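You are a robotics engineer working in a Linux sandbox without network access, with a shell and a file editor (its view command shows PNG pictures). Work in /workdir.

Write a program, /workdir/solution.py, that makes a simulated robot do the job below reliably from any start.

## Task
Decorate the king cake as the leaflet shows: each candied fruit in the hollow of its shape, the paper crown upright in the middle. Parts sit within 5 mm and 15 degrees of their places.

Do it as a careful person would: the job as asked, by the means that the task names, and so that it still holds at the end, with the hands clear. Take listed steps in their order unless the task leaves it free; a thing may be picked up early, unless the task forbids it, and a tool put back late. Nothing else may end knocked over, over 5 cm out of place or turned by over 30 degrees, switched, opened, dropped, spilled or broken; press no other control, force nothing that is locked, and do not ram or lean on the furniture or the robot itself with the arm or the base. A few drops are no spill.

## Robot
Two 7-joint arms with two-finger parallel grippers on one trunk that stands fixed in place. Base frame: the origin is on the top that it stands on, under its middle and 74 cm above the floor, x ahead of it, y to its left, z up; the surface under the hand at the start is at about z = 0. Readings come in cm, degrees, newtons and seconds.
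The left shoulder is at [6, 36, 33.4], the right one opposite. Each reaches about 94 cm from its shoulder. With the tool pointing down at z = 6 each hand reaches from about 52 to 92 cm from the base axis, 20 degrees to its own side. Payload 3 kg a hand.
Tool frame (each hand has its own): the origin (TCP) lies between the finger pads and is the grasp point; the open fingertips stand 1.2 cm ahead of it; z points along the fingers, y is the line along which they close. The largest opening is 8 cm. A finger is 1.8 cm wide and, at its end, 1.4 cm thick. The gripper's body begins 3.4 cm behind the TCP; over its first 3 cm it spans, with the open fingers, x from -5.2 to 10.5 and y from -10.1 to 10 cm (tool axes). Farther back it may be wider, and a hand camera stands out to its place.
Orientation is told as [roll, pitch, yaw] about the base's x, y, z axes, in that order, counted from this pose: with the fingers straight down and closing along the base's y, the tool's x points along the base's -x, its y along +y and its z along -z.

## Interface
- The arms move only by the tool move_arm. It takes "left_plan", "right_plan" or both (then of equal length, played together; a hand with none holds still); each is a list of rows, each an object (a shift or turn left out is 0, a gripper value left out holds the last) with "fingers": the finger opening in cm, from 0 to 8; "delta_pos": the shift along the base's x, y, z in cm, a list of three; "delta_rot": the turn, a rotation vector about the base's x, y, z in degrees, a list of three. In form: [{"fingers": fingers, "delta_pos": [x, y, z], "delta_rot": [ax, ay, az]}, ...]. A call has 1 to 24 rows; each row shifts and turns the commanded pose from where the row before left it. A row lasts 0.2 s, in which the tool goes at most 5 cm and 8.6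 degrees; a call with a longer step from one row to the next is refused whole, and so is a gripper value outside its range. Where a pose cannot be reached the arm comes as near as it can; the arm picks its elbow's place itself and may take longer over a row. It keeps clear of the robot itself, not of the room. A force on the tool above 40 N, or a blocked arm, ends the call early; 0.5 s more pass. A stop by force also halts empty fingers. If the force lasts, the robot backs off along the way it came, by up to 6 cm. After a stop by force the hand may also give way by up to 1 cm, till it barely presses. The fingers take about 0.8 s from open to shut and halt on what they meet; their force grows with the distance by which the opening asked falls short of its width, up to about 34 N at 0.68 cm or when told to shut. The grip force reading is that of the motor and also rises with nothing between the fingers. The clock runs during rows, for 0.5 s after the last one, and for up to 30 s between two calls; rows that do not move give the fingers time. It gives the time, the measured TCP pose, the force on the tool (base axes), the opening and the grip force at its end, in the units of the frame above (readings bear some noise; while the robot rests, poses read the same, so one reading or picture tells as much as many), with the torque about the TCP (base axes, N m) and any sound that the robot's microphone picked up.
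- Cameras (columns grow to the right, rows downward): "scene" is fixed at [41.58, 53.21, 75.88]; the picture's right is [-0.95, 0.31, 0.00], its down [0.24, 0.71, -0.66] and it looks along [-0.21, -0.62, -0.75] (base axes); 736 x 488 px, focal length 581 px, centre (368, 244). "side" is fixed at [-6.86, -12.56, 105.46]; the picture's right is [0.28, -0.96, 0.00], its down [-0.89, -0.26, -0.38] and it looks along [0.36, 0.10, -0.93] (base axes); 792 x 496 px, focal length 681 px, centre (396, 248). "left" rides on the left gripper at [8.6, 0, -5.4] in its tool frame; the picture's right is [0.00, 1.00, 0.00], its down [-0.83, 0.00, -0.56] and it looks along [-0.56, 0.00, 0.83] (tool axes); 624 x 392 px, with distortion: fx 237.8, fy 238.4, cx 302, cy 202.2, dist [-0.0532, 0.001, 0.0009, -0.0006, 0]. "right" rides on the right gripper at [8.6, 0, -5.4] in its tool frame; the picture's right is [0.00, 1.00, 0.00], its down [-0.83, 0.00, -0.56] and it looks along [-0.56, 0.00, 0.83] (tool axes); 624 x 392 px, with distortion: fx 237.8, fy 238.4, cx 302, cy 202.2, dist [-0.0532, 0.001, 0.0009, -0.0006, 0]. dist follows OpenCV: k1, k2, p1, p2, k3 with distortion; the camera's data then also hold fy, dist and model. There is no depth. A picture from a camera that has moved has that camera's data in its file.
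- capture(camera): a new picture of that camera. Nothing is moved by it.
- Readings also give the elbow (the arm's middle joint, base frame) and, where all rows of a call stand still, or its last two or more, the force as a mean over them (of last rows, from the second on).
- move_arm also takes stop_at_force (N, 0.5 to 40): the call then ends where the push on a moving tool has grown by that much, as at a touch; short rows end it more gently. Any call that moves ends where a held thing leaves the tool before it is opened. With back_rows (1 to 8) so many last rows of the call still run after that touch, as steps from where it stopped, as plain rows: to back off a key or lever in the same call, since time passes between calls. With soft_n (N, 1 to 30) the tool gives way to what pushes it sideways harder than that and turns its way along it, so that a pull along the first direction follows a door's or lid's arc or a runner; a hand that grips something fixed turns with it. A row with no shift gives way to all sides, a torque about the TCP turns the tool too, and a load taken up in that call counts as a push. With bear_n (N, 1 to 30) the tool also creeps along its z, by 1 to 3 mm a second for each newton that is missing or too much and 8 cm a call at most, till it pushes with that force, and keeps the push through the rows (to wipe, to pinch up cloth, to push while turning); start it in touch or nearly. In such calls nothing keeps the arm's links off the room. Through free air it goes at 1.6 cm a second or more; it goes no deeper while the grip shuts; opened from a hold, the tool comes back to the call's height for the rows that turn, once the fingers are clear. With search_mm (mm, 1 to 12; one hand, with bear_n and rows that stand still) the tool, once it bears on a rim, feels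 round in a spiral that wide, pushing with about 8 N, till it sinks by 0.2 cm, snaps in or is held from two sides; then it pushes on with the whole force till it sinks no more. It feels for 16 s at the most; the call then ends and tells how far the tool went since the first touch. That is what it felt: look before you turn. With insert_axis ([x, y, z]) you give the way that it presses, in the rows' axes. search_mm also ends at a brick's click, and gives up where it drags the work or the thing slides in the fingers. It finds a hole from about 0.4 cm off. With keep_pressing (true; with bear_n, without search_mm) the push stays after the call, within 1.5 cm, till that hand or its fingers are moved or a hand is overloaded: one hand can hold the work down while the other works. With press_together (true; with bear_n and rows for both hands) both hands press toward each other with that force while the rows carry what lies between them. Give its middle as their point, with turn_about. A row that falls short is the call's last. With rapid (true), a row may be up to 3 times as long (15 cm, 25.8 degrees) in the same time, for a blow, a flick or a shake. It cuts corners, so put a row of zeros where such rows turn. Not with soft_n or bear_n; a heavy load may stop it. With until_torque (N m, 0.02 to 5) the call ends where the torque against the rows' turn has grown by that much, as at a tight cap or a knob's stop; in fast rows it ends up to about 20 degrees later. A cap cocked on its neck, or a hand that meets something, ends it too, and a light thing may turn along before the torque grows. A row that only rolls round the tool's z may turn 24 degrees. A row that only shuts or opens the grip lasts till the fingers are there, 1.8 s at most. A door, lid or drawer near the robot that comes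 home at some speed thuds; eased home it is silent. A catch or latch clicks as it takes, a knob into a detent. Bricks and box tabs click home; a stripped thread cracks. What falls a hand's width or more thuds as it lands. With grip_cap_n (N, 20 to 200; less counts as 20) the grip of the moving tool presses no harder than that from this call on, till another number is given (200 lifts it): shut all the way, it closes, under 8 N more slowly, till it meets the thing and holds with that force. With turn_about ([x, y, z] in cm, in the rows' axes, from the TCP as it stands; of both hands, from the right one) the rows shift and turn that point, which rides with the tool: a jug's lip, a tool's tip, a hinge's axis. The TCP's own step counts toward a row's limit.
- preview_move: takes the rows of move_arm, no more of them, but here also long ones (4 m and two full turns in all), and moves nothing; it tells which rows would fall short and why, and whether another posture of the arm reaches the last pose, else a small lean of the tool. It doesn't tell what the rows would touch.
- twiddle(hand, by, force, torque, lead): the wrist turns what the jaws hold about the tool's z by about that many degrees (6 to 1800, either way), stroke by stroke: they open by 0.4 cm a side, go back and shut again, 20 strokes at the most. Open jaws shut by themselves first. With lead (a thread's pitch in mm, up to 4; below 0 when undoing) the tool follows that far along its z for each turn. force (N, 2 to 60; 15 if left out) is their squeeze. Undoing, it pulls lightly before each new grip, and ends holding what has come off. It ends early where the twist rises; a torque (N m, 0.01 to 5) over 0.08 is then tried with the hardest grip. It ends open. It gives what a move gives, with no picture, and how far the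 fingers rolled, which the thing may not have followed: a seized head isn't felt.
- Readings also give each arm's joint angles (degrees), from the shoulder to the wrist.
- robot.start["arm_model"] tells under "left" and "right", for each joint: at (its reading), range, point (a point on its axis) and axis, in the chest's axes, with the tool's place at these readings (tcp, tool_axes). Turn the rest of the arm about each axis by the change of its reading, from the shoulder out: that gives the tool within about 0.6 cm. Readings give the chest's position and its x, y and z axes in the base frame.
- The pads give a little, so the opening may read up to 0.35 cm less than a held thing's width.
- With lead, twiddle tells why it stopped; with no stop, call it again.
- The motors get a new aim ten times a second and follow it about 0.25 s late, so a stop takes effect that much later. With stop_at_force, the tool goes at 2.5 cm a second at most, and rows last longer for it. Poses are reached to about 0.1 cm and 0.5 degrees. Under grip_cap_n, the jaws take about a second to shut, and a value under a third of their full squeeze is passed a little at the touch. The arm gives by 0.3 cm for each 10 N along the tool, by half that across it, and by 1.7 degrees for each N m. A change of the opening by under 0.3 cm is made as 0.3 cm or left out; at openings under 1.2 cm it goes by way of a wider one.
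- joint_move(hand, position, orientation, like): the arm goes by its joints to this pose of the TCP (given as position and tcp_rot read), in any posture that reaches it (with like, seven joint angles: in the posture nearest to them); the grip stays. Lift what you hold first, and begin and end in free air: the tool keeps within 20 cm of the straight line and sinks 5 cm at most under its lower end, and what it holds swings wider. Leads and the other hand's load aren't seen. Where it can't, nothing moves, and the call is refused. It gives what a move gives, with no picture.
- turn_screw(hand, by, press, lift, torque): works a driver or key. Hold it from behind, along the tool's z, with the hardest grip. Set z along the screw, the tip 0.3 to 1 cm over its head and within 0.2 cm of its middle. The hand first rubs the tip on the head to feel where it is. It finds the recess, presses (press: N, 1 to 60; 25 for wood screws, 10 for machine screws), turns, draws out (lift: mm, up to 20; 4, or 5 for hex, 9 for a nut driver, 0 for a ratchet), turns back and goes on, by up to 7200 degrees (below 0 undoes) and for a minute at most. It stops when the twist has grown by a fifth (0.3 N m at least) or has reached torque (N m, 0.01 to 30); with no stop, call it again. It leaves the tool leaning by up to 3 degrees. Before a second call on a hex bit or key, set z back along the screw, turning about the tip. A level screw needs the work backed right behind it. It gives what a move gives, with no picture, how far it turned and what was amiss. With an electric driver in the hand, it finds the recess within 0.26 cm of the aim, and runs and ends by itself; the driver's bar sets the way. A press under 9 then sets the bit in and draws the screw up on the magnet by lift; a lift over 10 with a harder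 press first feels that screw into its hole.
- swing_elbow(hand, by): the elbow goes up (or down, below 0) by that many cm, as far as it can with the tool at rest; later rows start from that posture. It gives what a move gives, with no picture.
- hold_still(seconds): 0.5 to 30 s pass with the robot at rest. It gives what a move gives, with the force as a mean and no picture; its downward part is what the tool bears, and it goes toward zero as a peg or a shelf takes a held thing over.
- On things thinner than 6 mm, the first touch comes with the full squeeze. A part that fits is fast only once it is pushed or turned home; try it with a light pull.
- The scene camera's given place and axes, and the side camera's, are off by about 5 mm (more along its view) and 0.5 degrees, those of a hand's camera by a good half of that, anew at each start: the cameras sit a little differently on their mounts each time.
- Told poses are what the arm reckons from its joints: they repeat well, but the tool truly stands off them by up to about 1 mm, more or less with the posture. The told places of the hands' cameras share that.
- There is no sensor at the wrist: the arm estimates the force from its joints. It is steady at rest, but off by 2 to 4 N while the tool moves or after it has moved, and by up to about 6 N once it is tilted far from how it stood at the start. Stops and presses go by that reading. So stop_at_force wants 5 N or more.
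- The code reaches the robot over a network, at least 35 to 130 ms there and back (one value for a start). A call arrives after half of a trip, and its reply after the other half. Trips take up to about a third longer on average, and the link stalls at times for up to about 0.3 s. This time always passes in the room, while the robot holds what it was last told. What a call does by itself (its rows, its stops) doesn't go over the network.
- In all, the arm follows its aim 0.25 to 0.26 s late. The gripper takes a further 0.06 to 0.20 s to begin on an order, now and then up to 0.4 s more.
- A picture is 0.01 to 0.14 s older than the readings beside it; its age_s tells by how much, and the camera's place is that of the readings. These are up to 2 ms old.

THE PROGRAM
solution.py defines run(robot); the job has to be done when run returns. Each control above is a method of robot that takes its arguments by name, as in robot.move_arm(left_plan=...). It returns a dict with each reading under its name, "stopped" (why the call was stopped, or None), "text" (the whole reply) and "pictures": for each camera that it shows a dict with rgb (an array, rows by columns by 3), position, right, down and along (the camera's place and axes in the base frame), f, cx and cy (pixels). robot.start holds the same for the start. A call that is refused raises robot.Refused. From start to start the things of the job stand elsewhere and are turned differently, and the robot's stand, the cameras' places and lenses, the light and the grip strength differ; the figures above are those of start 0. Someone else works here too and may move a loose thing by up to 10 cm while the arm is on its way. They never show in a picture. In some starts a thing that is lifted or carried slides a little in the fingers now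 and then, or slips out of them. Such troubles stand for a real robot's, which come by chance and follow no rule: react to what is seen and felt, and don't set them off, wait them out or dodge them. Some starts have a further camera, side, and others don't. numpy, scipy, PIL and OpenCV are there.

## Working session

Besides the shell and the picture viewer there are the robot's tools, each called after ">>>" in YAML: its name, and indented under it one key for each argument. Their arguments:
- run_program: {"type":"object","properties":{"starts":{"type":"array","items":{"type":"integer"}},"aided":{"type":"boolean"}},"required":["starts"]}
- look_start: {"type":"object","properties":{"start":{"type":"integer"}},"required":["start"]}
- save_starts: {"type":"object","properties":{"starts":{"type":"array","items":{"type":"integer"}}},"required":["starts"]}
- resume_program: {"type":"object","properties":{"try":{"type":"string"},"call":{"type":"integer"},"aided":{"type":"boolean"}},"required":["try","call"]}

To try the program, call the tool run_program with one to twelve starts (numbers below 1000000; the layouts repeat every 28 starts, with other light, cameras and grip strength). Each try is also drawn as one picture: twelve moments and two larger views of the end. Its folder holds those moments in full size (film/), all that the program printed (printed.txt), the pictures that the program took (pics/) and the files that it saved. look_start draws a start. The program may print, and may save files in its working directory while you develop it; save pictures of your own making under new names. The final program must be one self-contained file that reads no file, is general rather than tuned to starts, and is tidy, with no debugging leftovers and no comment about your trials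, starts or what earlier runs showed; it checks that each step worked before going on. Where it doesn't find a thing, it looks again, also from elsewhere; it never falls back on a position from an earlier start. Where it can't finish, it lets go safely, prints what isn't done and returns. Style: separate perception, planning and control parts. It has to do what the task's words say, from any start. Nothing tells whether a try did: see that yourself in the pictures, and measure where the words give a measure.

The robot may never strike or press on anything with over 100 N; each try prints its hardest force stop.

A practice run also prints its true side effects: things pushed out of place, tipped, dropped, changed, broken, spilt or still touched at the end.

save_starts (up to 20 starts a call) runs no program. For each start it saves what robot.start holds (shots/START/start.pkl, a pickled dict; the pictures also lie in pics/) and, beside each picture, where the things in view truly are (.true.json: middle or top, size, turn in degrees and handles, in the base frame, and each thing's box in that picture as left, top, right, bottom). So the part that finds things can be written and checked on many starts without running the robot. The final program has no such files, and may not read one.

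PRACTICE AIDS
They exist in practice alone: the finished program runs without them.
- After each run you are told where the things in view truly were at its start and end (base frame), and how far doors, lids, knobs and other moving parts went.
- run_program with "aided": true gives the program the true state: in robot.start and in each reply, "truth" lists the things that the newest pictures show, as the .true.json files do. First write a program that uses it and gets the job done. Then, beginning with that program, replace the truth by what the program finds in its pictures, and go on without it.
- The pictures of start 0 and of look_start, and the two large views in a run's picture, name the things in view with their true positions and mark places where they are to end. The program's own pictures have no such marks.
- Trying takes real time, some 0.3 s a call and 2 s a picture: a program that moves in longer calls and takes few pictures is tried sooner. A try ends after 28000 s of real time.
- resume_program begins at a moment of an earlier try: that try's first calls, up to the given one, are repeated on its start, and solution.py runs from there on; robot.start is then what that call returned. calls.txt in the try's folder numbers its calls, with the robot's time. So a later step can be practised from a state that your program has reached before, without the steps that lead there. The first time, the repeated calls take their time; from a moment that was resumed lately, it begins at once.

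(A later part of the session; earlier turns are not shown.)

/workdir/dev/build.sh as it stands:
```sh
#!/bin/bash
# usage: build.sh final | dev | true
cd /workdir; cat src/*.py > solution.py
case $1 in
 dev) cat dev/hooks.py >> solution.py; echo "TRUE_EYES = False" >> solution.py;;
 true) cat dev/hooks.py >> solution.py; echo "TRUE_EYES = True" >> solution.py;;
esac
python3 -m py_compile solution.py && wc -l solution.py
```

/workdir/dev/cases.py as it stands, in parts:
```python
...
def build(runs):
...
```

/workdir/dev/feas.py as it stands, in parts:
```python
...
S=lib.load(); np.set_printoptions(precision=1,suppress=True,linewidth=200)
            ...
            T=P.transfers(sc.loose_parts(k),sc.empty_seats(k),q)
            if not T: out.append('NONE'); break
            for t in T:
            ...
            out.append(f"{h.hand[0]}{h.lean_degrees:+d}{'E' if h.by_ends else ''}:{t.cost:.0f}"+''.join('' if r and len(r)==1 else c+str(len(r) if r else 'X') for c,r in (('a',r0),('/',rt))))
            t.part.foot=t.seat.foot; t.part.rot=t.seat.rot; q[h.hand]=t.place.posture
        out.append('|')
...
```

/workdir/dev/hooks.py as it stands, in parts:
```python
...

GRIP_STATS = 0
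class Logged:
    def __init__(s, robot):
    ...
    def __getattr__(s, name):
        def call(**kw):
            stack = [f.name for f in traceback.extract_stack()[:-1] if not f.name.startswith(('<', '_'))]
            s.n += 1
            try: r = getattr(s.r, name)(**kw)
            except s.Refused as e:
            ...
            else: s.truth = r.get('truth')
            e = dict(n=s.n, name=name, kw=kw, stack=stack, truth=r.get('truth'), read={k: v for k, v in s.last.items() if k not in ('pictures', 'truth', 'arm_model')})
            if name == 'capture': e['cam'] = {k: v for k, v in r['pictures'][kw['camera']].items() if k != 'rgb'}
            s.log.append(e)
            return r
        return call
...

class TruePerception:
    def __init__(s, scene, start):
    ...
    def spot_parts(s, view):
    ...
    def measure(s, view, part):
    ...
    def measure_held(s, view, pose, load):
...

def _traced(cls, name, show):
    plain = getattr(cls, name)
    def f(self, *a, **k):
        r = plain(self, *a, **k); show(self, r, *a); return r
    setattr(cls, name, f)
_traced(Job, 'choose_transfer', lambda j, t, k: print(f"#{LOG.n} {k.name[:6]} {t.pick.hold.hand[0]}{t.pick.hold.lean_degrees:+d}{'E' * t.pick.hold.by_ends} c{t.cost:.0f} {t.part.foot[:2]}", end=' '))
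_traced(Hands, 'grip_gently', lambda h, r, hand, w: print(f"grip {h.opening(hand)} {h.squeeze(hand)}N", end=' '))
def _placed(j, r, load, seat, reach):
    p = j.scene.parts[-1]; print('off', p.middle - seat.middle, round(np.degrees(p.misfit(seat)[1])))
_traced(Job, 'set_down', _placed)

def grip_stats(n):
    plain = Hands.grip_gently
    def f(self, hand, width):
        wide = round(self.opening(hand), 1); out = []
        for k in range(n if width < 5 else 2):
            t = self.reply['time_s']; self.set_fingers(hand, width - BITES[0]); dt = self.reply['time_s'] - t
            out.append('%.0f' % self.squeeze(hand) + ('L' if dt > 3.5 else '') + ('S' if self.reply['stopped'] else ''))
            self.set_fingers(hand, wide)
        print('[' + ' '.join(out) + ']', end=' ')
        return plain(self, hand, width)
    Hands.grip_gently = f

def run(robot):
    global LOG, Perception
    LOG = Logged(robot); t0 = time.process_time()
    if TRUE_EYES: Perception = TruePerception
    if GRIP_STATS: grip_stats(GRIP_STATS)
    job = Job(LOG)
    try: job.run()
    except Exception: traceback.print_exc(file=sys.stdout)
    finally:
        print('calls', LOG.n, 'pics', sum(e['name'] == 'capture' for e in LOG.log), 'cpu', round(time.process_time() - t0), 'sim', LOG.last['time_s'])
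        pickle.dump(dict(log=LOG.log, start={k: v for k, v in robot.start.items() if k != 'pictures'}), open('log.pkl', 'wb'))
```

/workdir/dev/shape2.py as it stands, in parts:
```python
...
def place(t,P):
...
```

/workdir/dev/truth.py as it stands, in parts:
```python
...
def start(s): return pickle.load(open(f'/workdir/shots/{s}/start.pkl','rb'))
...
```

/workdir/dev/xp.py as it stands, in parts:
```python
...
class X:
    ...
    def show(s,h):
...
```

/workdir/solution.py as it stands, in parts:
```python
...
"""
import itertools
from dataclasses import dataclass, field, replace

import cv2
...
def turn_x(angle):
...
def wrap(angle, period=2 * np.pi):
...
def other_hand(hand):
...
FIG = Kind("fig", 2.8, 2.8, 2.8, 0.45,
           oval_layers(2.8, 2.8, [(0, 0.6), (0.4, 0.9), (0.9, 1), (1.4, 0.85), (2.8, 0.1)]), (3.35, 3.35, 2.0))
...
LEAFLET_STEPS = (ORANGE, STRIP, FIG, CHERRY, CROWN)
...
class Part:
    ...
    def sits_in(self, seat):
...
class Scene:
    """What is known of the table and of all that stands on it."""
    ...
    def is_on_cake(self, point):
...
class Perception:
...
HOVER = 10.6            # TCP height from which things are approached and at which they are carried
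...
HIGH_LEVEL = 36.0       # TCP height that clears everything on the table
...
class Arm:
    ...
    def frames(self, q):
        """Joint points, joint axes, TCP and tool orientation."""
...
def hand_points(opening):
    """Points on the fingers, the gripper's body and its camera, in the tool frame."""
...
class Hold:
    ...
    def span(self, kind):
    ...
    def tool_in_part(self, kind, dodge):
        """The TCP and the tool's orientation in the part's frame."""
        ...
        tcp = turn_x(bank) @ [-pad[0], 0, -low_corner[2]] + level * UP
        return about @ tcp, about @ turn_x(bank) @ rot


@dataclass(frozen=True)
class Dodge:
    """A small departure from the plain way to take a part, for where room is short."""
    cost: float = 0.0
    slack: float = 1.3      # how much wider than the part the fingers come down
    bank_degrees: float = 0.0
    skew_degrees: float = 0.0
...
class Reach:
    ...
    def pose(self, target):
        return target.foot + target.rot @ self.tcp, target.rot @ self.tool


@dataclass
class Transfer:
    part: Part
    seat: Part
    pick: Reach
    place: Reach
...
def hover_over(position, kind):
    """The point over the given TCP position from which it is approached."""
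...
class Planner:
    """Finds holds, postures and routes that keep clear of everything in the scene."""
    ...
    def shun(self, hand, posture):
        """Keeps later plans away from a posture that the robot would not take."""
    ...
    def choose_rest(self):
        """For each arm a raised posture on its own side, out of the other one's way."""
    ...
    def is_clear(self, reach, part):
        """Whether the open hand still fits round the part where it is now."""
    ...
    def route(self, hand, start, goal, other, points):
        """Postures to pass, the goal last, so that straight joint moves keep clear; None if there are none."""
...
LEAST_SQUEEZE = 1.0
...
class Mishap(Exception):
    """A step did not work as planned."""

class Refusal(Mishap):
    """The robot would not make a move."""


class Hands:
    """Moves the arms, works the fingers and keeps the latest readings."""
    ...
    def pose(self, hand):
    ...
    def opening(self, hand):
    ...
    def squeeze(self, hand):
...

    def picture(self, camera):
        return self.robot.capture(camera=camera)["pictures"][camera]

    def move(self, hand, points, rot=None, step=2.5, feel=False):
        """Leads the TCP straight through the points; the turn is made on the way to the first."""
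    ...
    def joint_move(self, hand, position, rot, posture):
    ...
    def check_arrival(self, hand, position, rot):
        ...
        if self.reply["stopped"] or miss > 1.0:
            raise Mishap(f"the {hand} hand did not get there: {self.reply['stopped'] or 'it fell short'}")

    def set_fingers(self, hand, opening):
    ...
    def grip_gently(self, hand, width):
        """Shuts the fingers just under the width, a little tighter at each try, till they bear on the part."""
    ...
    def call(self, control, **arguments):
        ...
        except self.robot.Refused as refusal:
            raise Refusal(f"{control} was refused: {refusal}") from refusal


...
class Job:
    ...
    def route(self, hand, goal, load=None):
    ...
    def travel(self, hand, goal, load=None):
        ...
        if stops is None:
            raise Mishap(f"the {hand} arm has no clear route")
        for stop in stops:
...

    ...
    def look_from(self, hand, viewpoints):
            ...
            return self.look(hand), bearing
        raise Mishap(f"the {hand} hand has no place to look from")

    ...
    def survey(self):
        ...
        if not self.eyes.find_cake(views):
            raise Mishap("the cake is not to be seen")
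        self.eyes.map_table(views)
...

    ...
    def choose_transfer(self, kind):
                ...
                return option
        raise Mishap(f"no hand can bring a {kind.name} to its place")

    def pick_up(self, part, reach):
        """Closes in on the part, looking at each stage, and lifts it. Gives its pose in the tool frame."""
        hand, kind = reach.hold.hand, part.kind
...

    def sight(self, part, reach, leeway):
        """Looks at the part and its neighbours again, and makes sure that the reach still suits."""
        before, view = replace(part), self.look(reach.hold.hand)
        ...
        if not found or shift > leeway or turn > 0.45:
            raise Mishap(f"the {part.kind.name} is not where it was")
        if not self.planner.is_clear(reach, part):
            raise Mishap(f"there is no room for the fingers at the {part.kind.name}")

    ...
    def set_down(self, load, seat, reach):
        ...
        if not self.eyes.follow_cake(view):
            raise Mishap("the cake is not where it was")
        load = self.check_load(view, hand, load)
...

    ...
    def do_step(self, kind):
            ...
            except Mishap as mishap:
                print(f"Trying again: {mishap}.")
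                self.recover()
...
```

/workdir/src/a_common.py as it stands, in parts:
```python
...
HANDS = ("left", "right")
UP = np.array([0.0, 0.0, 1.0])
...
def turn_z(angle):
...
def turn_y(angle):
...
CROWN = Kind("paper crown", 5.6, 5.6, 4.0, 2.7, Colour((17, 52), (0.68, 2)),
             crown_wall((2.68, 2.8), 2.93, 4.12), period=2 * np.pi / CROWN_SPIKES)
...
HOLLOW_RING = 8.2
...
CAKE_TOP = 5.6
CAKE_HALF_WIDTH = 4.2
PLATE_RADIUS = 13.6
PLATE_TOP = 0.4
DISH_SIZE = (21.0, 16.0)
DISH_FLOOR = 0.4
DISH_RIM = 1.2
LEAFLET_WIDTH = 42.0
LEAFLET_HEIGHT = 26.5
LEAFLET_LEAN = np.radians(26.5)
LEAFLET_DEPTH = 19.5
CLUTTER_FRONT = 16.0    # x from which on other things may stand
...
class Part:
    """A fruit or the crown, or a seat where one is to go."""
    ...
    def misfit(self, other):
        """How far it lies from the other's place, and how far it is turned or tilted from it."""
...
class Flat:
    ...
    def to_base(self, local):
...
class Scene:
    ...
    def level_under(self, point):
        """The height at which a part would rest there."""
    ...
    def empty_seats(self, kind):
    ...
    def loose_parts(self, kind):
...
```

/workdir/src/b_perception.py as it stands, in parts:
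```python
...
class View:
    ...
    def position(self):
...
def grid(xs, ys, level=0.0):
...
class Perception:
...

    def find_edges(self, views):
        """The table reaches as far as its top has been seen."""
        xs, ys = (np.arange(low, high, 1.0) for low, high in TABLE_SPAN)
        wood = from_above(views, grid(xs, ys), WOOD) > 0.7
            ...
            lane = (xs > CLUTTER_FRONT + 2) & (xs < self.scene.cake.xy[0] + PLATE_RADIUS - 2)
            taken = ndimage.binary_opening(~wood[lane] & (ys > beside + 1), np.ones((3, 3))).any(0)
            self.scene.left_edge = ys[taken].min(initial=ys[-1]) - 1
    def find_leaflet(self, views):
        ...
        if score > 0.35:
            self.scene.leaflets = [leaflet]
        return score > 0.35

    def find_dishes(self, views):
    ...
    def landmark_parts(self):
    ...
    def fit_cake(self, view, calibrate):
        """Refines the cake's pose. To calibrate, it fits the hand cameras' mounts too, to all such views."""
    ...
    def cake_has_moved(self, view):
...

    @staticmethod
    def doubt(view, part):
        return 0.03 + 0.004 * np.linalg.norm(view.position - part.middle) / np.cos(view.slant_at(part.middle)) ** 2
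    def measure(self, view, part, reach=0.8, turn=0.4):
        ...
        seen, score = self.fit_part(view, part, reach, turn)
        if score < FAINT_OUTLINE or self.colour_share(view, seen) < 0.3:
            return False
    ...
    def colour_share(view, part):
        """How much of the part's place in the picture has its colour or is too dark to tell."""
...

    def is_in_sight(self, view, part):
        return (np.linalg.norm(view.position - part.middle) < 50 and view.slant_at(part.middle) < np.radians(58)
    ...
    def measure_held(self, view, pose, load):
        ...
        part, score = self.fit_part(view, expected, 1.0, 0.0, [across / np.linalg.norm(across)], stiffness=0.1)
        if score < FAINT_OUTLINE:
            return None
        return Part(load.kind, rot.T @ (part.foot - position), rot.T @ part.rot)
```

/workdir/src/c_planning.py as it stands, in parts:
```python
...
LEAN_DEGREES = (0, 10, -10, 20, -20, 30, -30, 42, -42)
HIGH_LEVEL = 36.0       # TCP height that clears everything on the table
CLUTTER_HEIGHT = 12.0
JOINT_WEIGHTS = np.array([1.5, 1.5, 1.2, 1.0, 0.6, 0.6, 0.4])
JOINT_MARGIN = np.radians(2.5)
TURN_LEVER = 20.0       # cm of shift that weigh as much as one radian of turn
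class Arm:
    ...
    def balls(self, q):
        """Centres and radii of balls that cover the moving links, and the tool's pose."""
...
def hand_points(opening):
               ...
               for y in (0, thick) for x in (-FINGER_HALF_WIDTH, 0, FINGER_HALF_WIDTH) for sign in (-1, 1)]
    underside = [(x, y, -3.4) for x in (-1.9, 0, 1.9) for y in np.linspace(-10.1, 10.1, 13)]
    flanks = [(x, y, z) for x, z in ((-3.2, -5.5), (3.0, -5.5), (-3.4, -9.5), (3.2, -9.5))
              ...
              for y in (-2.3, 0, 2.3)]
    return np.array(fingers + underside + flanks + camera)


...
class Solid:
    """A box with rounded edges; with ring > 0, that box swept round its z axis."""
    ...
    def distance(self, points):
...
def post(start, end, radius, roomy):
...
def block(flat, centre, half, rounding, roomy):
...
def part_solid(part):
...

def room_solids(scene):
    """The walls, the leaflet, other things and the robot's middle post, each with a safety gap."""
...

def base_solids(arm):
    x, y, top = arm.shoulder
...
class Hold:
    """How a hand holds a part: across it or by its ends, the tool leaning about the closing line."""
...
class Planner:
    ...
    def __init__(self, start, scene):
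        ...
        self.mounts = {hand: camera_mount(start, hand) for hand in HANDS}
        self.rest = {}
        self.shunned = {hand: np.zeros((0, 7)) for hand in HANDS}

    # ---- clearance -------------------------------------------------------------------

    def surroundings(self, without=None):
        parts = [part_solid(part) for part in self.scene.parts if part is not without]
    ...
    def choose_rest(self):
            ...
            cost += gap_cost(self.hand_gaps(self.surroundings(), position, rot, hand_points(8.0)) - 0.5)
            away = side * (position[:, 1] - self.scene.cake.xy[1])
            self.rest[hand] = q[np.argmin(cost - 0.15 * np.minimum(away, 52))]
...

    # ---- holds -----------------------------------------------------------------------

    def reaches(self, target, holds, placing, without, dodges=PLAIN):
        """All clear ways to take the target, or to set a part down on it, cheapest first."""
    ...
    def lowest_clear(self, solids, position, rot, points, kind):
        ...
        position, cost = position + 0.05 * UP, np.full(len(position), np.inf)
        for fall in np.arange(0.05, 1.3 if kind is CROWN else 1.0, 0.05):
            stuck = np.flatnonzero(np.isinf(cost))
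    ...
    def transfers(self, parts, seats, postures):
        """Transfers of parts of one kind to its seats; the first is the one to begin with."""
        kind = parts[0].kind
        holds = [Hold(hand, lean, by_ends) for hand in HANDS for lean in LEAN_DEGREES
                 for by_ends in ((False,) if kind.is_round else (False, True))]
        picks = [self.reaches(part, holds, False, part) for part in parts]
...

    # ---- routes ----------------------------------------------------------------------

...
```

```bash
cd /workdir && cat > dev/ed.py <<'E'
def sub(path, old, new):
    s=open(path).read(); assert s.count(old)==1,(path,old,s.count(old)); open(path,'w').write(s.replace(old,new))
def cut(path, start, end, new):
    s=open(path).read(); assert s.count(start)==1,(path,start,s.count(start)); i=s.index(start); j=s.index(end,i+1) if end else len(s); open(path,'w').write(s[:i]+new+s[j:])
A='/workdir/src/a_common.py'; B='/workdir/src/b_perception.py'; C='/workdir/src/c_planning.py'; D='/workdir/src/d_control.py'; J='/workdir/src/e_job.py'
E
python3 - <<'E'
import sys; sys.path.insert(0,'dev')
from ed import *
sub(C,'''for x in (-1.9, 0, 1.9) for y''','''for x in (-3.1, -1.5, 0, 1.9) for y''')
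sub(C,'''    return np.array(fingers + underside + flanks + camera)
''','''    clamp = [(x, y, z) for x, z in ((-4.2, -4.9), (-5.2, -6.4)) for y in (-3.5, -1.75, 0, 1.75, 3.5)]
    return np.array(fingers + underside + flanks + camera + clamp)
''')
cut(C,'def room_solids(scene):','def base_solids(arm):','''def corner(x, y, top):
    """All that lies ahead of x and to the left of y, up to a height."""
    return Solid(np.array([x + WIDE, y + WIDE, 0]), np.array([WIDE, WIDE, top]), roomy=2)


def room_solids(scene):
    """The walls, the leaflet, the robot's middle post and where other things may stand, each with a safety gap."""
    solids = [Solid(np.array([-28 - WIDE, 0, 0]), np.full(3, WIDE), roomy=3),
              Solid(np.array([0, 0, 10.5]), np.array([8.0, 2.7, 2.7]), 0.8, roomy=2),
              Solid(np.array([0, 0, 4.0]), np.array([2.5, 0, 4.0]), 0.8, ring=2.5, roomy=2),
              post((0, 0, 12), (-22, 0, 90), 4.0, 2)]
    if np.isfinite(scene.far_edge):
        solids.append(Solid(np.array([scene.far_edge + WIDE, 0, 0]), np.full(3, WIDE), 1.0, roomy=3))
        solids.append(Solid(np.array([0, scene.right_edge - WIDE, 0]), np.full(3, WIDE), 1.0, roomy=3))
    if np.isfinite(scene.left_edge):
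        solids.append(corner(CLUTTER_FRONT, scene.left_edge, CLUTTER_HEIGHT))
    is_mapped = scene.leaflets and np.isfinite(scene.left_edge)
    solids.append(corner(scene.cake.xy[0] + PLATE_RADIUS if scene.cake else CLUTTER_FRONT,
                         scene.left_edge if is_mapped else -WIDE, LEAFLET_HEIGHT + 1))
    slope, lean = LEAFLET_HEIGHT / np.cos(LEAFLET_LEAN), turn_y(LEAFLET_LEAN)
    for leaflet in scene.leaflets:
        solids.append(Solid(leaflet.to_base(lean @ [1.5, 0, slope / 2]),
                            np.array([1.5, LEAFLET_WIDTH / 2, slope / 2]), 1.2, turn_z(leaflet.yaw) @ lean, roomy=2))
        solids.append(block(leaflet, (LEAFLET_DEPTH - 5, 0, 9), (5, LEAFLET_WIDTH / 2, 9), 1.2, 2))
    return solids


def floor_solids(scene):
    """The table, the dishes' floors and the plate."""
    solids = [Solid(-WIDE * UP, np.full(3, WIDE), 0.1, roomy=0.15)]
    solids += [block(dish, (0, 0, 0), (DISH_SIZE[0] / 2, DISH_SIZE[1] / 2, DISH_FLOOR), 0.1, 0.15)
               for dish in scene.dishes]
    if scene.cake:
        solids.append(Solid(np.append(scene.cake.xy, 0), np.array([PLATE_RADIUS / 2, 0, PLATE_TOP]), 0.1,
                            ring=PLATE_RADIUS / 2, roomy=0.15))
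    return solids


def rim_solids(scene):
    """The dishes' rims and the cake."""
    solids, long, short = [], DISH_SIZE[0] / 2, DISH_SIZE[1] / 2
    for dish, side in itertools.product(scene.dishes, (-1, 1)):
        solids.append(block(dish, (side * (long - 0.5), 0, 0), (0.4, short, DISH_RIM - 0.1), 0.25, 0.4))
        solids.append(block(dish, (0, side * (short - 0.5), 0), (long, 0.4, DISH_RIM - 0.1), 0.25, 0.4))
    if scene.cake:
        section = np.array([CAKE_HALF_WIDTH + 0.05 - CAKE_ROUNDING, 0, CAKE_TOP + 0.1 - CAKE_ROUNDING])
        solids.append(Solid(np.append(scene.cake.xy, 0), section, CAKE_ROUNDING, ring=HOLLOW_RING, roomy=0.3))
    return solids


''')
sub(A,'CAKE_HALF_WIDTH = 4.2\n','CAKE_HALF_WIDTH = 4.2\nCAKE_ROUNDING = 2.75\n')
sub(C,'CLUTTER_HEIGHT = 12.0\n','CLUTTER_HEIGHT = 12.0\nWIDE = 500.0\n')
sub(C,'''        self.rest = {}
''','''        self.rest = {}
        self.working_hands = list(HANDS)
''')
cut(C,'    def surroundings(self, without=None):','    @staticmethod\n    def hand_gaps','''    def obstacles(self, without=None):
        parts = [part_solid(part) for part in self.scene.parts if part is not without]
        bases = [solid for arm in self.arms.values() for solid in base_solids(arm)]
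        return room_solids(self.scene) + rim_solids(self.scene) + parts + bases

    def surroundings(self, without=None):
        return self.obstacles(without) + floor_solids(self.scene)

    def arm_solids(self, hand, posture):
        """An arm at rest, with the distance that the robot keeps from it."""
        centres, radii, tcp, tool = self.arms[hand].balls(posture)
        radii = radii + np.where(np.arange(len(radii)) < 2, 9.0, 5.2)
        solids = [Solid(centre, np.zeros(3), radius, roomy=3) for centre, radius in zip(centres[0], radii)]
        return solids + [Solid(tcp[0] + tool[0] @ [4, 0, -4.5], np.array([7.5, 10, 5.5]), 5.2, tool[0], roomy=3)]

''')
sub(C,"away = side * (position[:, 1] - self.scene.cake.xy[1])","away = side * (position[:, 1] - (self.scene.cake.xy[1] if self.scene.cake else 0))")
sub(C,'''    # ---- holds ----''','''    def lookouts(self, near):
        """Points to look at so that all of the table is seen: the given one, then the others by their distance."""
        right, left = max(self.scene.right_edge, -110), min(self.scene.left_edge, 60)
        points = grid([14, 40], np.linspace(right + 12, left - 10, int((left - right) / 24) + 1)).reshape(-1, 3)
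        return [near, *points[np.argsort(np.linalg.norm(points - near, axis=1))]]

    # ---- holds ----''')
sub(C,"1.3 if kind is CROWN else 1.0","1.7 if kind is CROWN else 1.0")
sub(C,'''        holds = [Hold(hand, lean, by_ends) for hand in HANDS for lean in LEAN_DEGREES
''','''        holds = [Hold(hand, lean, by_ends) for hand in self.working_hands for lean in LEAN_DEGREES
''')
sub(C,'''    # ---- routes ----''','''    def free_spots(self, kind, count=6):
        """Places beside the cake with room all round, where a part can be laid by."""
        offsets = grid(np.arange(-20, 11, 5.0), np.arange(-45, 46, 5.0)).reshape(-1, 3)
        points = offsets[np.argsort(np.abs(offsets) @ [2, 1, 0])] + np.append(self.scene.cake.xy, DISH_RIM)
        room = np.min([solid.distance(points) for solid in self.obstacles()], 0)
        return [Part(kind, np.append(point[:2], self.scene.level_under(point)), turn_z(np.pi / 2 * index))
                for index, point in enumerate(points[room > 4.5][:count])]

    def relays(self, parts, seats, postures):
        """Transfers to free spots from where another hold brings the part to a seat."""
        for spot in self.free_spots(parts[0].kind):
            if self.transfers([spot], seats, postures):
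                yield from self.transfers(parts, [spot], postures)

    def places_for(self, kind, hold):
        """Where and how a held part can be set down: the open seats first, then free spots."""
        seats = [seat for seat in self.scene.empty_seats(kind)
                 if all(part.misfit(seat)[0] > kind.length for part in self.scene.parts)]
        for targets in (seats, self.free_spots(kind)):
            options = [(target, reach) for target in targets for reach in self.reaches(target, [hold], True, None)]
            yield from sorted(options, key=lambda option: option[1].cost)

    # ---- routes ----''')
s=open('dev/feas.py').read()
s=s.replace("            if not T: out.append('NONE'); break","            if not T: T=list(itertools.islice(P.relays(sc.loose_parts(k),sc.empty_seats(k),q),6)); out.append('RELAY')\n            if not T: out.append('NONE'); break")
s=s.replace("t.part.foot=t.seat.foot;","out[-1]+='(f%.1f)'%(t.place.tcp[2]-t.pick.tcp[2]) if k is S.CROWN else ''; t.part.foot=t.seat.foot;")
open('dev/feas.py','w').write(s)
E
export OMP_NUM_THREADS=1; (python3 dev/feas.py $(seq 0 13) > /tmp/f1 2>&1 &  python3 dev/feas.py $(seq 14 27) > /tmp/f2 2>&1; wait); cat /tmp/f1 /tmp/f2
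```

```text
0 l+30:6a2 l+0:1 r+10:4 | r+0:1 r+0:1 l+30:6a2 | l+20:3 r+10:2 r+0:1 | r+20:5 r+0:1 r+10:2 | r-10:15a2/2(f1.5) | 16s
1 l+30:9/2 r+30:6 r+0:1 | r+10:2 r+30:9 r-20:3 | r+20:3 r+20:5a2/2 l+20:4a2 | r+42:8 r-10:2a2 r+20:3 | r+0:7a2(f1.5) | 19s
2 l+20:4a2 l+0:1 r+30:7 | r-20:6 l-10:2a2 l+20:3 | l-10:2 l+30:5 l+10:2 | l+0:1 l-10:2 r+42:7 | r+30:14(f1.5) | 20s
3 l+42:16/2 l+10:4/2 l+20:4 | l+30:6 l+10:2 r+0:1 | r+0:1 l+30:7 l+0:1a2 | l-10:2 l+30:5 l+30:7 | l+20:14a2(f1.4) | 23s
4 l+30:5a2 l-10:2 r+10:3 | r+0:1 l+20:3a2 l+0:2 | l+30:6 r+0:1 r+0:1 | l+0:2a2 l+0:2 l+20:3 | r+10:9(f1.5) | 12s
5 l+42:11 l+10:4 l-10:3 | l+30:5 l+0:3a2/2 r+30:9 | l+0:2a2 l+30:6 l+10:3 | l+20:3 l+30:5 r+42:9 | r+0:7a2(f1.5) | 19s
6 l+30:7 l-10:2 r+0:3 | r+0:1/2 l-20:4 l+0:2 | l+42:8 r+0:1 r+0:1 | x x x r+20:3 l+10:2 l-20:4 | r+30:11(f1.5) | 20s
7 l+30:6a2 l+10:6a2 l+10:3 | l+20:4 l+20:6 l+0:2a2/2 | l+0:1 l+42:7 l-10:3 | l+10:2 l-20:3 r+42:8 | r-10:12(f1.5) | 21s
8 l+30:6a2 l+10:4a2/2 l+10:2 | l+20:3 l+10:2 r+0:1/2 | r+0:1 l+30:6a2 l+10:2a2 | l-10:2 l+10:2 l+20:3 | r-10:8a2/2(f1.5) | 15s
9 r+30:7a2 r+0:2 l+0:2a2 | r+30:7a2 r+30:7 r+0:1 | r+30:6 r-10:3 l+0:1a2 | l+10:2 r+30:6 r+0:1 | r+20:10(f1.5) | 15s
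10 l+20:4a2 l+10:5/2 l+0:1 | l+10:2 l+20:6 l+10:4a2 | l-10:2 l+20:4 l-10:2 | l+0:1 l+10:2 r+42:8 | r+30:12(f1.5) | 20s
11 l+0:2a2 r+30:8 r+10:2 | r+0:1 r+30:9 r+30:7 | r+30:7 r+20:3 l+0:1a2 | l+10:2 r+30:6 r+0:1 | r+20:9a2/2(f1.5) | 11s
12 l+20:3 l+0:3/2 l+0:1 | l+0:1 l+10:3 r+10:2 | r-10:2 l+10:3 l+0:1 | l+10:4 l+0:1 l+0:2 | r+0:7/2(f1.5) | 13s
13 l+20:3a2 l+0:1 r+20:4 | r+30:6 r+0:1 l+0:1 | r+10:3 r+0:1 r+20:3 | r+30:5 l+0:1a2/2 l+0:1 | r+0:11a2(f1.5) | 16s
14 l+20:4a2 l+0:3 l+0:2 | l+10:2 l+20:7 r-10:3 | l+0:1a2 l+30:5 l+10:2 | l+20:6/2 l+0:1 l+10:2 | r+30:12a2(f1.5) | 17s
15 l+30:7a2 l+10:4a2/2 l+0:1 | l-10:2 l+10:2 r+0:1 | r+0:1 l-20:4a2 l+0:1 | l-10:2 l+10:2a2 l+20:3 | r-10:8/2(f1.5) | 16s
16 l+30:6a2 l+0:4 l+0:1 | l+10:3 l+10:7 l-10:2 | l-10:2 l+30:5 l+0:2 | x x x r+42:8 l+0:2a2 l+20:3 | r+10:9(f1.5) | 17s
17 l+42:16/2 r-10:4 r+0:3 | r+0:1 l+30:6a2 l-10:3 | l+30:6 l+10:2 r+0:1 | l-20:4a2 l-20:5 l+30:7 | r+0:7(f1.5) | 19s
18 l+42:11a2 l-20:5 r-10:5 | r+0:2a2 l+30:7a2 l+0:1 | l+30:8 r+0:1 r+0:2 | l+10:3a2 l-20:3 l+30:6 | r+30:15(f1.5) | 18s
19 l+30:5a2 l+10:2 r+20:4 | r-10:3 l+20:3a2 l-10:3 | l+30:6 l+0:1 r+0:1 | l+20:5a2 l+0:2 l+20:3 | r+0:22a2/3(f1.4) | 13s
20 l+0:1a2 r+30:8 r+10:2 | r+30:7 r+30:9 r+0:1 | r+10:3 r+30:6 r+0:2 | r+30:6 r+0:1 l+10:2a2 | r+20:9(f1.5) | 11s
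21 r+30:6a2 r+0:4 r+0:2 | r+30:5 r+10:4 r+0:1 | r+0:2 r+30:6 r+0:2 | r-20:4 r+0:1 r-20:3 | r-10:9(f1.5) | 14s
22 l+20:4a2 l+0:3 l+0:1 | l+10:2 l+10:3 l-10:2 | l+20:3 l+0:1 r+10:2 | l+20:5a2 l+0:1 l+10:2 | r+10:9(f1.5) | 14s
23 l+30:9/2 r+20:5 r-10:3 | r-10:2a2 l+30:5a2 l+20:4 | l+42:9 l-20:3 r+10:2 | r+30:6 l-20:3a2 l+30:5 | r-20:23a3/2(f1.4) | 18s
24 r+0:3a2 r+0:3 l+10:3 | l+0:1 l-10:7a2/2 r+0:1/2 | r+0:1 l+10:2 l+10:2/2 | r-20:4 r+0:1 r+0:1 | r-20:9(f1.5) | 17s
25 l+30:9a2 r+10:3 r+0:1 | r+0:2 r-20:4 r+0:1 | r+0:2 r+10:4 r-10:3 | r-20:4 r-10:2 r-20:3 | r+0:7(f1.5) | 16s
26 l+30:9/2 l+10:3a2/2 l+10:2 | l+20:3 l+0:1 r+0:1 | r+0:2 l+30:5a2 l+0:1 | l-10:2 l+10:3 l+20:4 | r+0:7/2(f1.5) | 13s
27 l+20:4 l+0:4/2 l+0:1 | l+10:2 l+10:3 r-20:3 | r+10:2 l-20:4a2 l+0:1a2 | l+20:6/2 l+0:1 l+0:2 | r+0:7(f1.5) | 11s
```

```bash
cd /workdir && python3 - <<'E'
import sys; sys.path.insert(0,'dev')
from ed import *
sub(D,'''class Refusal(Mishap):
    """The robot would not make a move."""
''','''class Blocked(Mishap):
    """The robot would not make a move, or did not get to its end."""
''')
sub(D,'''raise Mishap(f"the {hand} hand did not get there''','''raise Blocked(f"the {hand} hand did not get there''')
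sub(D,'raise Refusal(','raise Blocked(')
sub(D,'''    def picture(self, camera):''','''    def is_holding(self, hand):
        return self.squeeze(hand) > LEAST_SQUEEZE / 2

    def picture(self, camera):''')
sub(B,'''    def find_edges(self, views):
        """The table reaches as far as its top has been seen."""
''','''    def map_table(self, views):
        """Finds the leaflet, the dishes and the table's edges in the hands' views."""
        views = [view for view in views if view.camera in HANDS]
        if self.scene.cake:
            self.find_leaflet(views)
            self.find_dishes(views)
        self.find_edges(views)

    def find_edges(self, views):
        """The table reaches as far as its top has been seen."""
''')
sub(B,"np.ones((3, 3))).any(0)","np.ones((4, 4))).any(0)")
sub(B,'''            self.scene.leaflets = [leaflet]
        return score > 0.35
''','''            self.scene.leaflets = [leaflet]
''')
sub(B,'''    def is_in_sight(self, view, part):''','''    def is_there(self, view, part):
        return self.colour_share(view, part) > 0.3

    def is_in_sight(self, view, part):''')
sub(B,"self.colour_share(view, seen) < 0.3:","not self.is_there(view, seen):")
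E
cat > src/e_job.py <<'E'


# ======================================================================================
# The job
# ======================================================================================

TRIES_PER_STEP = 10
TRIES_PER_PLACE = 5
OVERVIEW_DISTANCE = 40.0
TABLE_VIEW_DISTANCE = 30.0
CAKE_VIEW_DISTANCES = (28.0, 24.0, 20.0)
CLOSE_VIEW_DISTANCE = 18.0


class Rig:
    """The robot in its scene: it goes by the planner's routes and takes views for the perception."""

    def __init__(self, robot):
        self.start = robot.start
        self.scene = Scene()
        self.hands = Hands(robot)
        self.planner = Planner(robot.start, self.scene)
        self.eyes = Perception(self.scene, robot.start)
        self.loads = {}     # the part that a hand holds, in its tool frame

    def look(self, camera):
        return self.eyes.view(self.hands.picture(camera), camera, self.hands.reply)

    def travel(self, hand, goal):
        """Brings the arm into a posture along a clear route."""
        if np.abs(self.hands.posture(hand) - goal).max() < 0.06:
            return
        points = hand_points(self.hands.opening(hand))
        if hand in self.loads:
            points = np.vstack([points, self.loads[hand].points()[::4]])
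        stops = self.planner.route(hand, self.hands.posture(hand), goal, self.hands.posture(other_hand(hand)), points)
        if stops is None:
            raise Blocked(f"the {hand} arm has no clear route")
        for stop in stops:
            _, _, position, rot = self.planner.arms[hand].frames(stop)
            try:
                self.hands.joint_move(hand, position[0], rot[0], stop)
            except Blocked:
                self.planner.shun(hand, stop)
                raise

    def park(self, hand):
        self.travel(hand, self.planner.rest[hand])

    def rise(self, hand, level):
        position, _ = self.hands.aims[hand]
        if position[2] < level - 0.3:
            with suppress(Blocked):
                self.hands.move(hand, [np.append(position[:2], level)])

    def look_from(self, hand, viewpoints):
        """A view from the first of the viewpoints that the arm gets to, and that viewpoint's bearing."""
        for _, bearing, posture in viewpoints[:4]:
            with suppress(Blocked):
                self.park(other_hand(hand))
                self.travel(hand, posture)
                return self.look(hand), bearing
        raise Mishap(f"the {hand} hand has no place to look from")

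    def look_at(self, point, distance, hands=None):
        """A view of the point from the hand that has it easiest."""
        options = {hand: self.planner.viewpoints(hand, point, distance) for hand in hands or self.planner.working_hands}
        hand = min(options, key=lambda hand: options[hand][0][0] if options[hand] else np.inf)
        return self.look_from(hand, options[hand])[0]

    @property
    def cake_middle(self):
        return np.append(self.scene.cake.xy, CAKE_TOP)


class Survey(Rig):
    """Finds the things of the job."""

    def survey(self):
        views = [self.eyes.view(self.start["pictures"][hand], hand, self.start) for hand in HANDS]
        for hand in HANDS:
            self.rise(hand, HIGH_LEVEL)
            views.append(self.look(hand))
        self.map_table(views)
        for hand in HANDS:
            with suppress(Blocked):
                self.park(hand)
        parked = [self.look(camera) for camera in self.start["pictures"]]
        views += parked + [self.find_cake(parked)]
        self.map_table(views)
        self.planner.working_hands = [hand for hand in HANDS if self.calibrate(hand, views)]
        if not self.planner.working_hands:
            raise Mishap("no hand gets a good view of the cake")
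        for side in (1, -1):
            with suppress(Mishap):
                views.append(self.look_at(np.append(self.scene.cake.xy + [0, 29 * side], 0), TABLE_VIEW_DISTANCE))
        self.map_table(views)
        for view in views[:-3:-1]:
            self.eyes.spot_parts(view)

    def map_table(self, views):
        self.eyes.map_table(views)
        self.planner.choose_rest()

    def find_cake(self, views):
        """Looks for the cake in the views, then along the table, till a view from above confirms it. Gives that."""
        for lookout in [None, *self.planner.lookouts(np.array([30.0, 0.0, 0.0]))]:
            with suppress(Mishap):
                if lookout is not None:
                    views = [self.look_at(lookout, OVERVIEW_DISTANCE)]
                if self.eyes.find_cake(views):
                    overview = self.look_at(self.cake_middle, OVERVIEW_DISTANCE)
                    if self.eyes.find_cake([overview], self.scene.cake):
                        return overview
            self.scene.cake = None
        raise Mishap("the cake is not to be seen")

    def calibrate(self, hand, views):
        """Fits the cake and the hand's camera to views from bearings as far apart as the arm allows."""
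        bearings = []

        def price(viewpoint):
            return viewpoint[0] - 2.5 * min((abs(wrap(viewpoint[1] - bearing)) for bearing in bearings), default=0)

        for distance in CAKE_VIEW_DISTANCES:
            with suppress(Mishap):
                viewpoints = self.planner.viewpoints(hand, self.cake_middle, distance)
                view, bearing = self.look_from(hand, sorted(viewpoints, key=price))
                views.append(view)
                if self.eyes.fit_cake(view, calibrate=True):
                    bearings.append(bearing)
        return len(bearings) >= 2

    def follow_cake(self, hands=None):
        """Looks at the cake from above and takes its pose anew. Gives the view."""
        for distance in (CAKE_VIEW_DISTANCES[1], TABLE_VIEW_DISTANCE, OVERVIEW_DISTANCE):
            view = self.look_at(self.cake_middle, distance, hands)
            if self.eyes.cake_has_moved(view):
                self.eyes.find_cake([view], self.scene.cake)
            if self.eyes.fit_cake(view, calibrate=False):
                return view
        raise Mishap("the cake is not to be seen")

    def search(self, kind, near):
        """Looks round the table, beginning at a point, till there is a part of the kind for each empty seat."""
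        for point in self.planner.lookouts(near):
            if len(self.scene.loose_parts(kind)) >= len(self.scene.empty_seats(kind)):
                return
            with suppress(Mishap):
                self.eyes.spot_parts(self.look_at(point, TABLE_VIEW_DISTANCE - 4))


class Job(Survey):
    """Works through the leaflet's steps and checks each of them."""

    def __init__(self, robot):
        super().__init__(robot)
        self.last_seen = {}     # for each kind, where the part that was handled last has been

    # ---- taking a part ---------------------------------------------------------------

    def choose_transfer(self, kind):
        postures = {hand: self.hands.posture(hand) for hand in HANDS}
        task = self.scene.loose_parts(kind), self.scene.empty_seats(kind), postures
        for option in itertools.chain(self.planner.transfers(*task), self.planner.relays(*task)):
            hand = option.pick.hold.hand
            rest, points = self.planner.rest[other_hand(hand)], hand_points(option.pick.opening)
            legs = ((postures[hand], option.pick.posture), (option.pick.posture, option.place.posture))
            if all(self.planner.route(hand, start, goal, rest, points) for start, goal in legs):
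                return option
        raise Mishap(f"no hand can bring a {kind.name} to its place")

    def pick_up(self, part, reach):
        """Closes in on the part, looking at each stage, and lifts it."""
        hand, kind = reach.hold.hand, part.kind
        self.last_seen[kind] = part.foot
        self.park(other_hand(hand))
        self.hands.set_fingers(hand, reach.opening)
        self.travel(hand, reach.posture)
        self.sight(part, reach, leeway=1.2)
        position, rot = reach.pose(part)
        above = max(kind.height, FIG.height) + 0.5 - kind.grip_level
        self.hands.move(hand, [np.append(position[:2], self.hands.aims[hand][0][2]), position + above * UP], rot)
        self.sight(part, reach, leeway=0.8)
        position, rot = reach.pose(part)
        self.hands.move(hand, [position + above * UP, position], rot, feel=True)
        if not self.eyes.is_there(self.look(hand), part):
            raise Mishap(f"the {kind.name} is not between the fingers")
        self.hands.grip_gently(hand, reach.hold.span(kind))
        self.loads[hand] = reach.hold.load(part, self.hands.pose(hand))
        self.scene.parts.remove(part)
        self.hands.move(hand, [hover_over(position, kind)], step=2.0)
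        self.check_load(self.look(hand), hand)

    def sight(self, part, reach, leeway):
        """Looks at the part and its neighbours again, and makes sure that the reach still suits."""
        view = self.look(reach.hold.hand)
        found = self.eyes.measure(view, part, leeway)
        if not found:
            self.scene.parts.remove(part)
        self.eyes.spot_parts(view, but=part)
        if not found:
            raise Mishap(f"the {part.kind.name} is not where it was")
        if not self.planner.is_clear(reach, part):
            raise Mishap(f"there is no room for the fingers at the {part.kind.name}")

    def check_load(self, view, hand):
        """Measures how the part lies in the fingers now."""
        seen = self.eyes.measure_held(view, self.hands.pose(hand), self.loads[hand])
        if seen:
            self.loads[hand] = seen
        elif not self.hands.is_holding(hand):
            kind = self.loads.pop(hand).kind
            self.last_seen[kind] = self.hands.pose(hand)[0] * [1, 1, 0]
            raise Mishap(f"the {kind.name} has slipped out of the fingers")

    # ---- setting it down -------------------------------------------------------------

    def deliver(self, hand, seat, reach):
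        """Sets the held part down as planned or, failing that, in another way or place."""
        for _ in range(TRIES_PER_PLACE):
            try:
                return self.set_down(hand, seat, reach)
            except Mishap as mishap:
                if hand not in self.loads:
                    raise
                self.rise(hand, HOVER + 2)
                self.check_load(self.look(hand), hand)
                print(f"Trying again: {mishap}.")
                if isinstance(mishap, Blocked):
                    self.planner.shun(hand, reach.posture)
                else:
                    self.follow_cake([hand])
                seat, reach = next(self.planner.places_for(seat.kind, reach.hold), (seat, reach))
        raise Mishap(f"the {seat.kind.name} could not be set down")

    def set_down(self, hand, seat, reach):
        self.travel(hand, reach.posture)
        position, rot = self.aim_load(hand, seat, reach)
        self.hands.move(hand, [np.append(position[:2], self.hands.aims[hand][0][2]), position + 1.2 * UP], rot, 1.5)
        position, rot = self.aim_load(hand, seat, reach)
        self.hands.move(hand, [position + 1.2 * UP, position], rot, feel=True)
        self.hands.set_fingers(hand, reach.opening)
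        part = replace(seat, doubt=0.15)
        if seat.kind is CROWN:
            part.rot = turn_z(replace(seat, rot=rot @ self.loads[hand].rot).yaw)
        self.scene.parts.append(part)
        self.last_seen[seat.kind] = seat.foot
        del self.loads[hand]
        self.hands.move(hand, [hover_over(position, seat.kind) + UP], step=1.5)
        if not (self.eyes.measure(self.look(hand), part) and part.sits_in(seat)):
            self.examine(part)

    def aim_load(self, hand, seat, reach):
        """Looks at the held part and the cake. Gives the pose in which to let the part go."""
        view = self.look(hand)
        self.check_load(view, hand)
        if self.scene.is_on_cake(seat.foot) and self.eyes.cake_has_moved(view):
            raise Mishap("the cake is not where it was")
        return reach.release_pose(self.loads[hand], seat)

    def examine(self, part):
        """Measures a doubtful part from close above, and forgets it if it is not there."""
        view = self.look_at(part.middle, CLOSE_VIEW_DISTANCE)
        part.doubt = np.inf
        if not self.eyes.measure(view, part, 1.5, np.pi / 2):
            self.scene.parts.remove(part)
            self.eyes.spot_parts(view)

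    def let_go(self, hand):
        """Lowers what the hand still holds onto what is under it, and lets go."""
        position, rot = self.hands.pose(hand)
        load = self.loads.pop(hand)
        foot = position + rot @ load.foot
        with suppress(Blocked):
            self.hands.move(hand, [position + (self.scene.level_under(foot) + 0.1 - foot[2]) * UP], feel=True)
        self.hands.set_fingers(hand, self.hands.opening(hand) + 0.7)
        self.last_seen[load.kind] = foot * [1, 1, 0]

    def recover(self):
        for hand in HANDS:
            if hand in self.loads:
                self.let_go(hand)
            self.rise(hand, HOVER + 2)

    # ---- the whole -------------------------------------------------------------------

    def bring(self, kind):
        """Brings one part of the kind to a seat, or on its way there."""
        transfer = self.choose_transfer(kind)
        hand = transfer.pick.hold.hand
        try:
            self.pick_up(transfer.part, transfer.pick)
        except Blocked:
            if hand not in self.loads:
                self.planner.shun(hand, transfer.pick.posture)
                raise
        self.deliver(hand, transfer.seat, transfer.place)

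    def do_step(self, kind):
        for _ in range(TRIES_PER_STEP):
            self.search(kind, self.last_seen.get(kind, self.cake_middle - [0, 45, CAKE_TOP]))
            if not (self.scene.empty_seats(kind) and self.scene.loose_parts(kind)):
                return
            try:
                self.bring(kind)
            except Mishap as mishap:
                print(f"Trying again: {mishap}.")
                self.recover()

    def inspect(self):
        """Checks from above that all that was set down on the cake still sits in its place."""
        view = self.follow_cake()
        for part in self.eyes.landmark_parts():
            if not (self.eyes.measure(view, part, 0.5) and any(part.sits_in(seat) for seat in self.scene.seats)):
                self.examine(part)

    def undone(self):
        return [kind for kind in LEAFLET_STEPS if self.scene.empty_seats(kind)]

    def decorate(self):
        self.survey()
        for steps in (LEAFLET_STEPS[:-1], LEAFLET_STEPS, LEAFLET_STEPS):
            for kind in steps:
                self.do_step(kind)
            with suppress(Mishap):
                self.inspect()
            if not self.undone():
                return

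    def run(self):
        try:
            self.decorate()
        except Mishap as mishap:
            print(f"Giving up: {mishap}.")
        self.recover()
        for hand in HANDS:
            with suppress(Blocked):
                self.park(hand)
        for kind in self.undone():
            print(f"Not done: {len(self.scene.empty_seats(kind))} x {kind.name}.")
        if not self.scene.seats:
            print("Not done: nothing is on the cake.")
        elif not self.undone():
            print("The cake is decorated.")


def run(robot):
    Job(robot).run()
E
python3 - <<'E'
import sys; sys.path.insert(0,'/workdir/dev')
from ed import *
sub(A,'import itertools\n','import itertools\nfrom contextlib import suppress\n')
sub(C,'''        return about @ tcp, about @ turn_x(bank) @ rot
''','''        return about @ tcp, about @ turn_x(bank) @ rot

    def load(self, part, pose):
        """The part in the tool frame once the fingers have centred it and squared it up."""
        position, rot = pose
        upright = rot.T @ part.rot if part.kind is CROWN else self.tool_in_part(part.kind, Dodge())[1].T
        middle = rot.T @ (part.middle - position) * [1, 0, 1]
        return Part(part.kind, middle - upright[:, 2] * part.kind.height / 2, upright)
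''')
sub(C,'''        return target.foot + target.rot @ self.tcp, target.rot @ self.tool
''','''        return target.foot + target.rot @ self.tcp, target.rot @ self.tool

    def release_pose(self, load, seat):
        """The pose that puts a held part over the seat's middle, and no deeper than the seat."""
        position, rot = self.pose(seat)
        miss = seat.middle - (position + rot @ load.middle)
        return position + [miss[0], miss[1], max(miss[2], 0)], rot
''')
sub(B,'''        if score < FAINT_OUTLINE:
            return None
''','''        if score < FAINT_OUTLINE or not self.is_there(view, part):
            return None
        if part.misfit(expected)[0] < 0.15:
            return load
''')
s=open('/workdir/dev/hooks.py').read()
i=s.index('class TruePerception'); 
s=s[:i]+'''def _traced(cls, name, show):
    plain = getattr(cls, name)
    def f(self, *a, **k):
        r = plain(self, *a, **k); show(self, r, *a); return r
    setattr(cls, name, f)
def note(*a, **k): LOG.notes.append((LOG.n, ' '.join(str(x) for x in a)))
_print = print
def print(*a, **k): note(*a); _print(f'#{LOG.n}', *a, **k)
_traced(Job, 'choose_transfer', lambda j, t, k: note(f"{k.name[:6]} {t.pick.hold.hand[0]}{t.pick.hold.lean_degrees:+d}{'E' * t.pick.hold.by_ends} c{t.cost:.0f} {t.part.foot[:2]}"))
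_traced(Hands, 'grip_gently', lambda h, r, hand, w: note(f"grip {h.opening(hand)} {h.squeeze(hand)}N"))
def _placed(j, r, hand, seat, reach):
    p = j.scene.parts[-1]; note('off', p.middle - seat.middle, round(np.degrees(p.misfit(seat)[1])))
_traced(Job, 'set_down', _placed)
_traced(Job, 'examine', lambda j, r, p: print('examined', p.kind.name, p in j.scene.parts, *[np.round(x, 2) for x in min(p.misfit(s) for s in j.scene.seats)]))
def _held(e, r, view, pose, load):
    if r is not load: note('held', None if r is None else r.middle - load.middle)
_traced(Perception, 'measure_held', _held)
def _survey(j, r):
    s = j.scene; note('cake', s.cake.xy, round(np.degrees(s.cake.yaw), 1), 'dishes', len(s.dishes), 'leaflet', len(s.leaflets), 'edges', np.array([s.far_edge, s.right_edge, s.left_edge]) - s.cake.xy[[0, 1, 1]], 'parts', len(s.parts), j.planner.working_hands)
_traced(Job, 'survey', _survey)
def _snap():
    s = JOB.scene
    return dict(parts=[(p.kind.name, p.foot.copy(), p.rot.copy(), p.doubt) for p in s.parts], cake=s.cake and (s.cake.xy.copy(), s.cake.yaw), dishes=[(d.xy, d.yaw) for d in s.dishes], leaflets=[(d.xy, d.yaw) for d in s.leaflets],
                edges=(s.far_edge, s.right_edge, s.left_edge), corr={k: v.copy() for k, v in JOB.eyes.corrections.items()}, loads={h: (p.kind.name, p.foot.copy(), p.rot.copy()) for h, p in JOB.loads.items()})

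def run(robot):
    global LOG, JOB
    LOG = Logged(robot); t0 = time.process_time()
    JOB = Job(LOG)
    try: JOB.run()
    except Exception: traceback.print_exc(file=sys.stdout)
    finally:
        print('pics', sum(e['name'] == 'capture' for e in LOG.log), 'cpu', round(time.process_time() - t0), 'sim', LOG.last['time_s'])
        pickle.dump(dict(log=LOG.log, notes=LOG.notes, end=_snap(), start={k: v for k, v in robot.start.items() if k != 'pictures'}), open('log.pkl', 'wb'))
'''
s=s.replace("GRIP_STATS = 0\n","").replace("            s.log.append(e)\n","            e['scene'] = _snap(); s.log.append(e)\n")
open('/workdir/dev/hooks.py','w').write(s)
open('/workdir/dev/build.sh','w').write('''#!/bin/bash
# usage: build.sh final | dev
cd /workdir; cat src/*.py > solution.py
[ $1 = dev ] && cat dev/hooks.py >> solution.py
python3 -m py_compile solution.py && wc -l solution.py
''')
open('/workdir/dev/notes.py','w').write('''import pickle,sys,glob
for r in sorted(sum([glob.glob('/workdir/runs/'+a) for a in sys.argv[1:]],[])):
    D=pickle.load(open(r+'/log.pkl','rb')); print('==',r[14:],end='')
    for n,t in D['notes']:
        print(('\\n#%d '%n if t[:4] not in ('grip','off ','held') else ' | ')+t,end='')
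    print()
''')
E
dev/build.sh dev
```

```text
1885 solution.py
```

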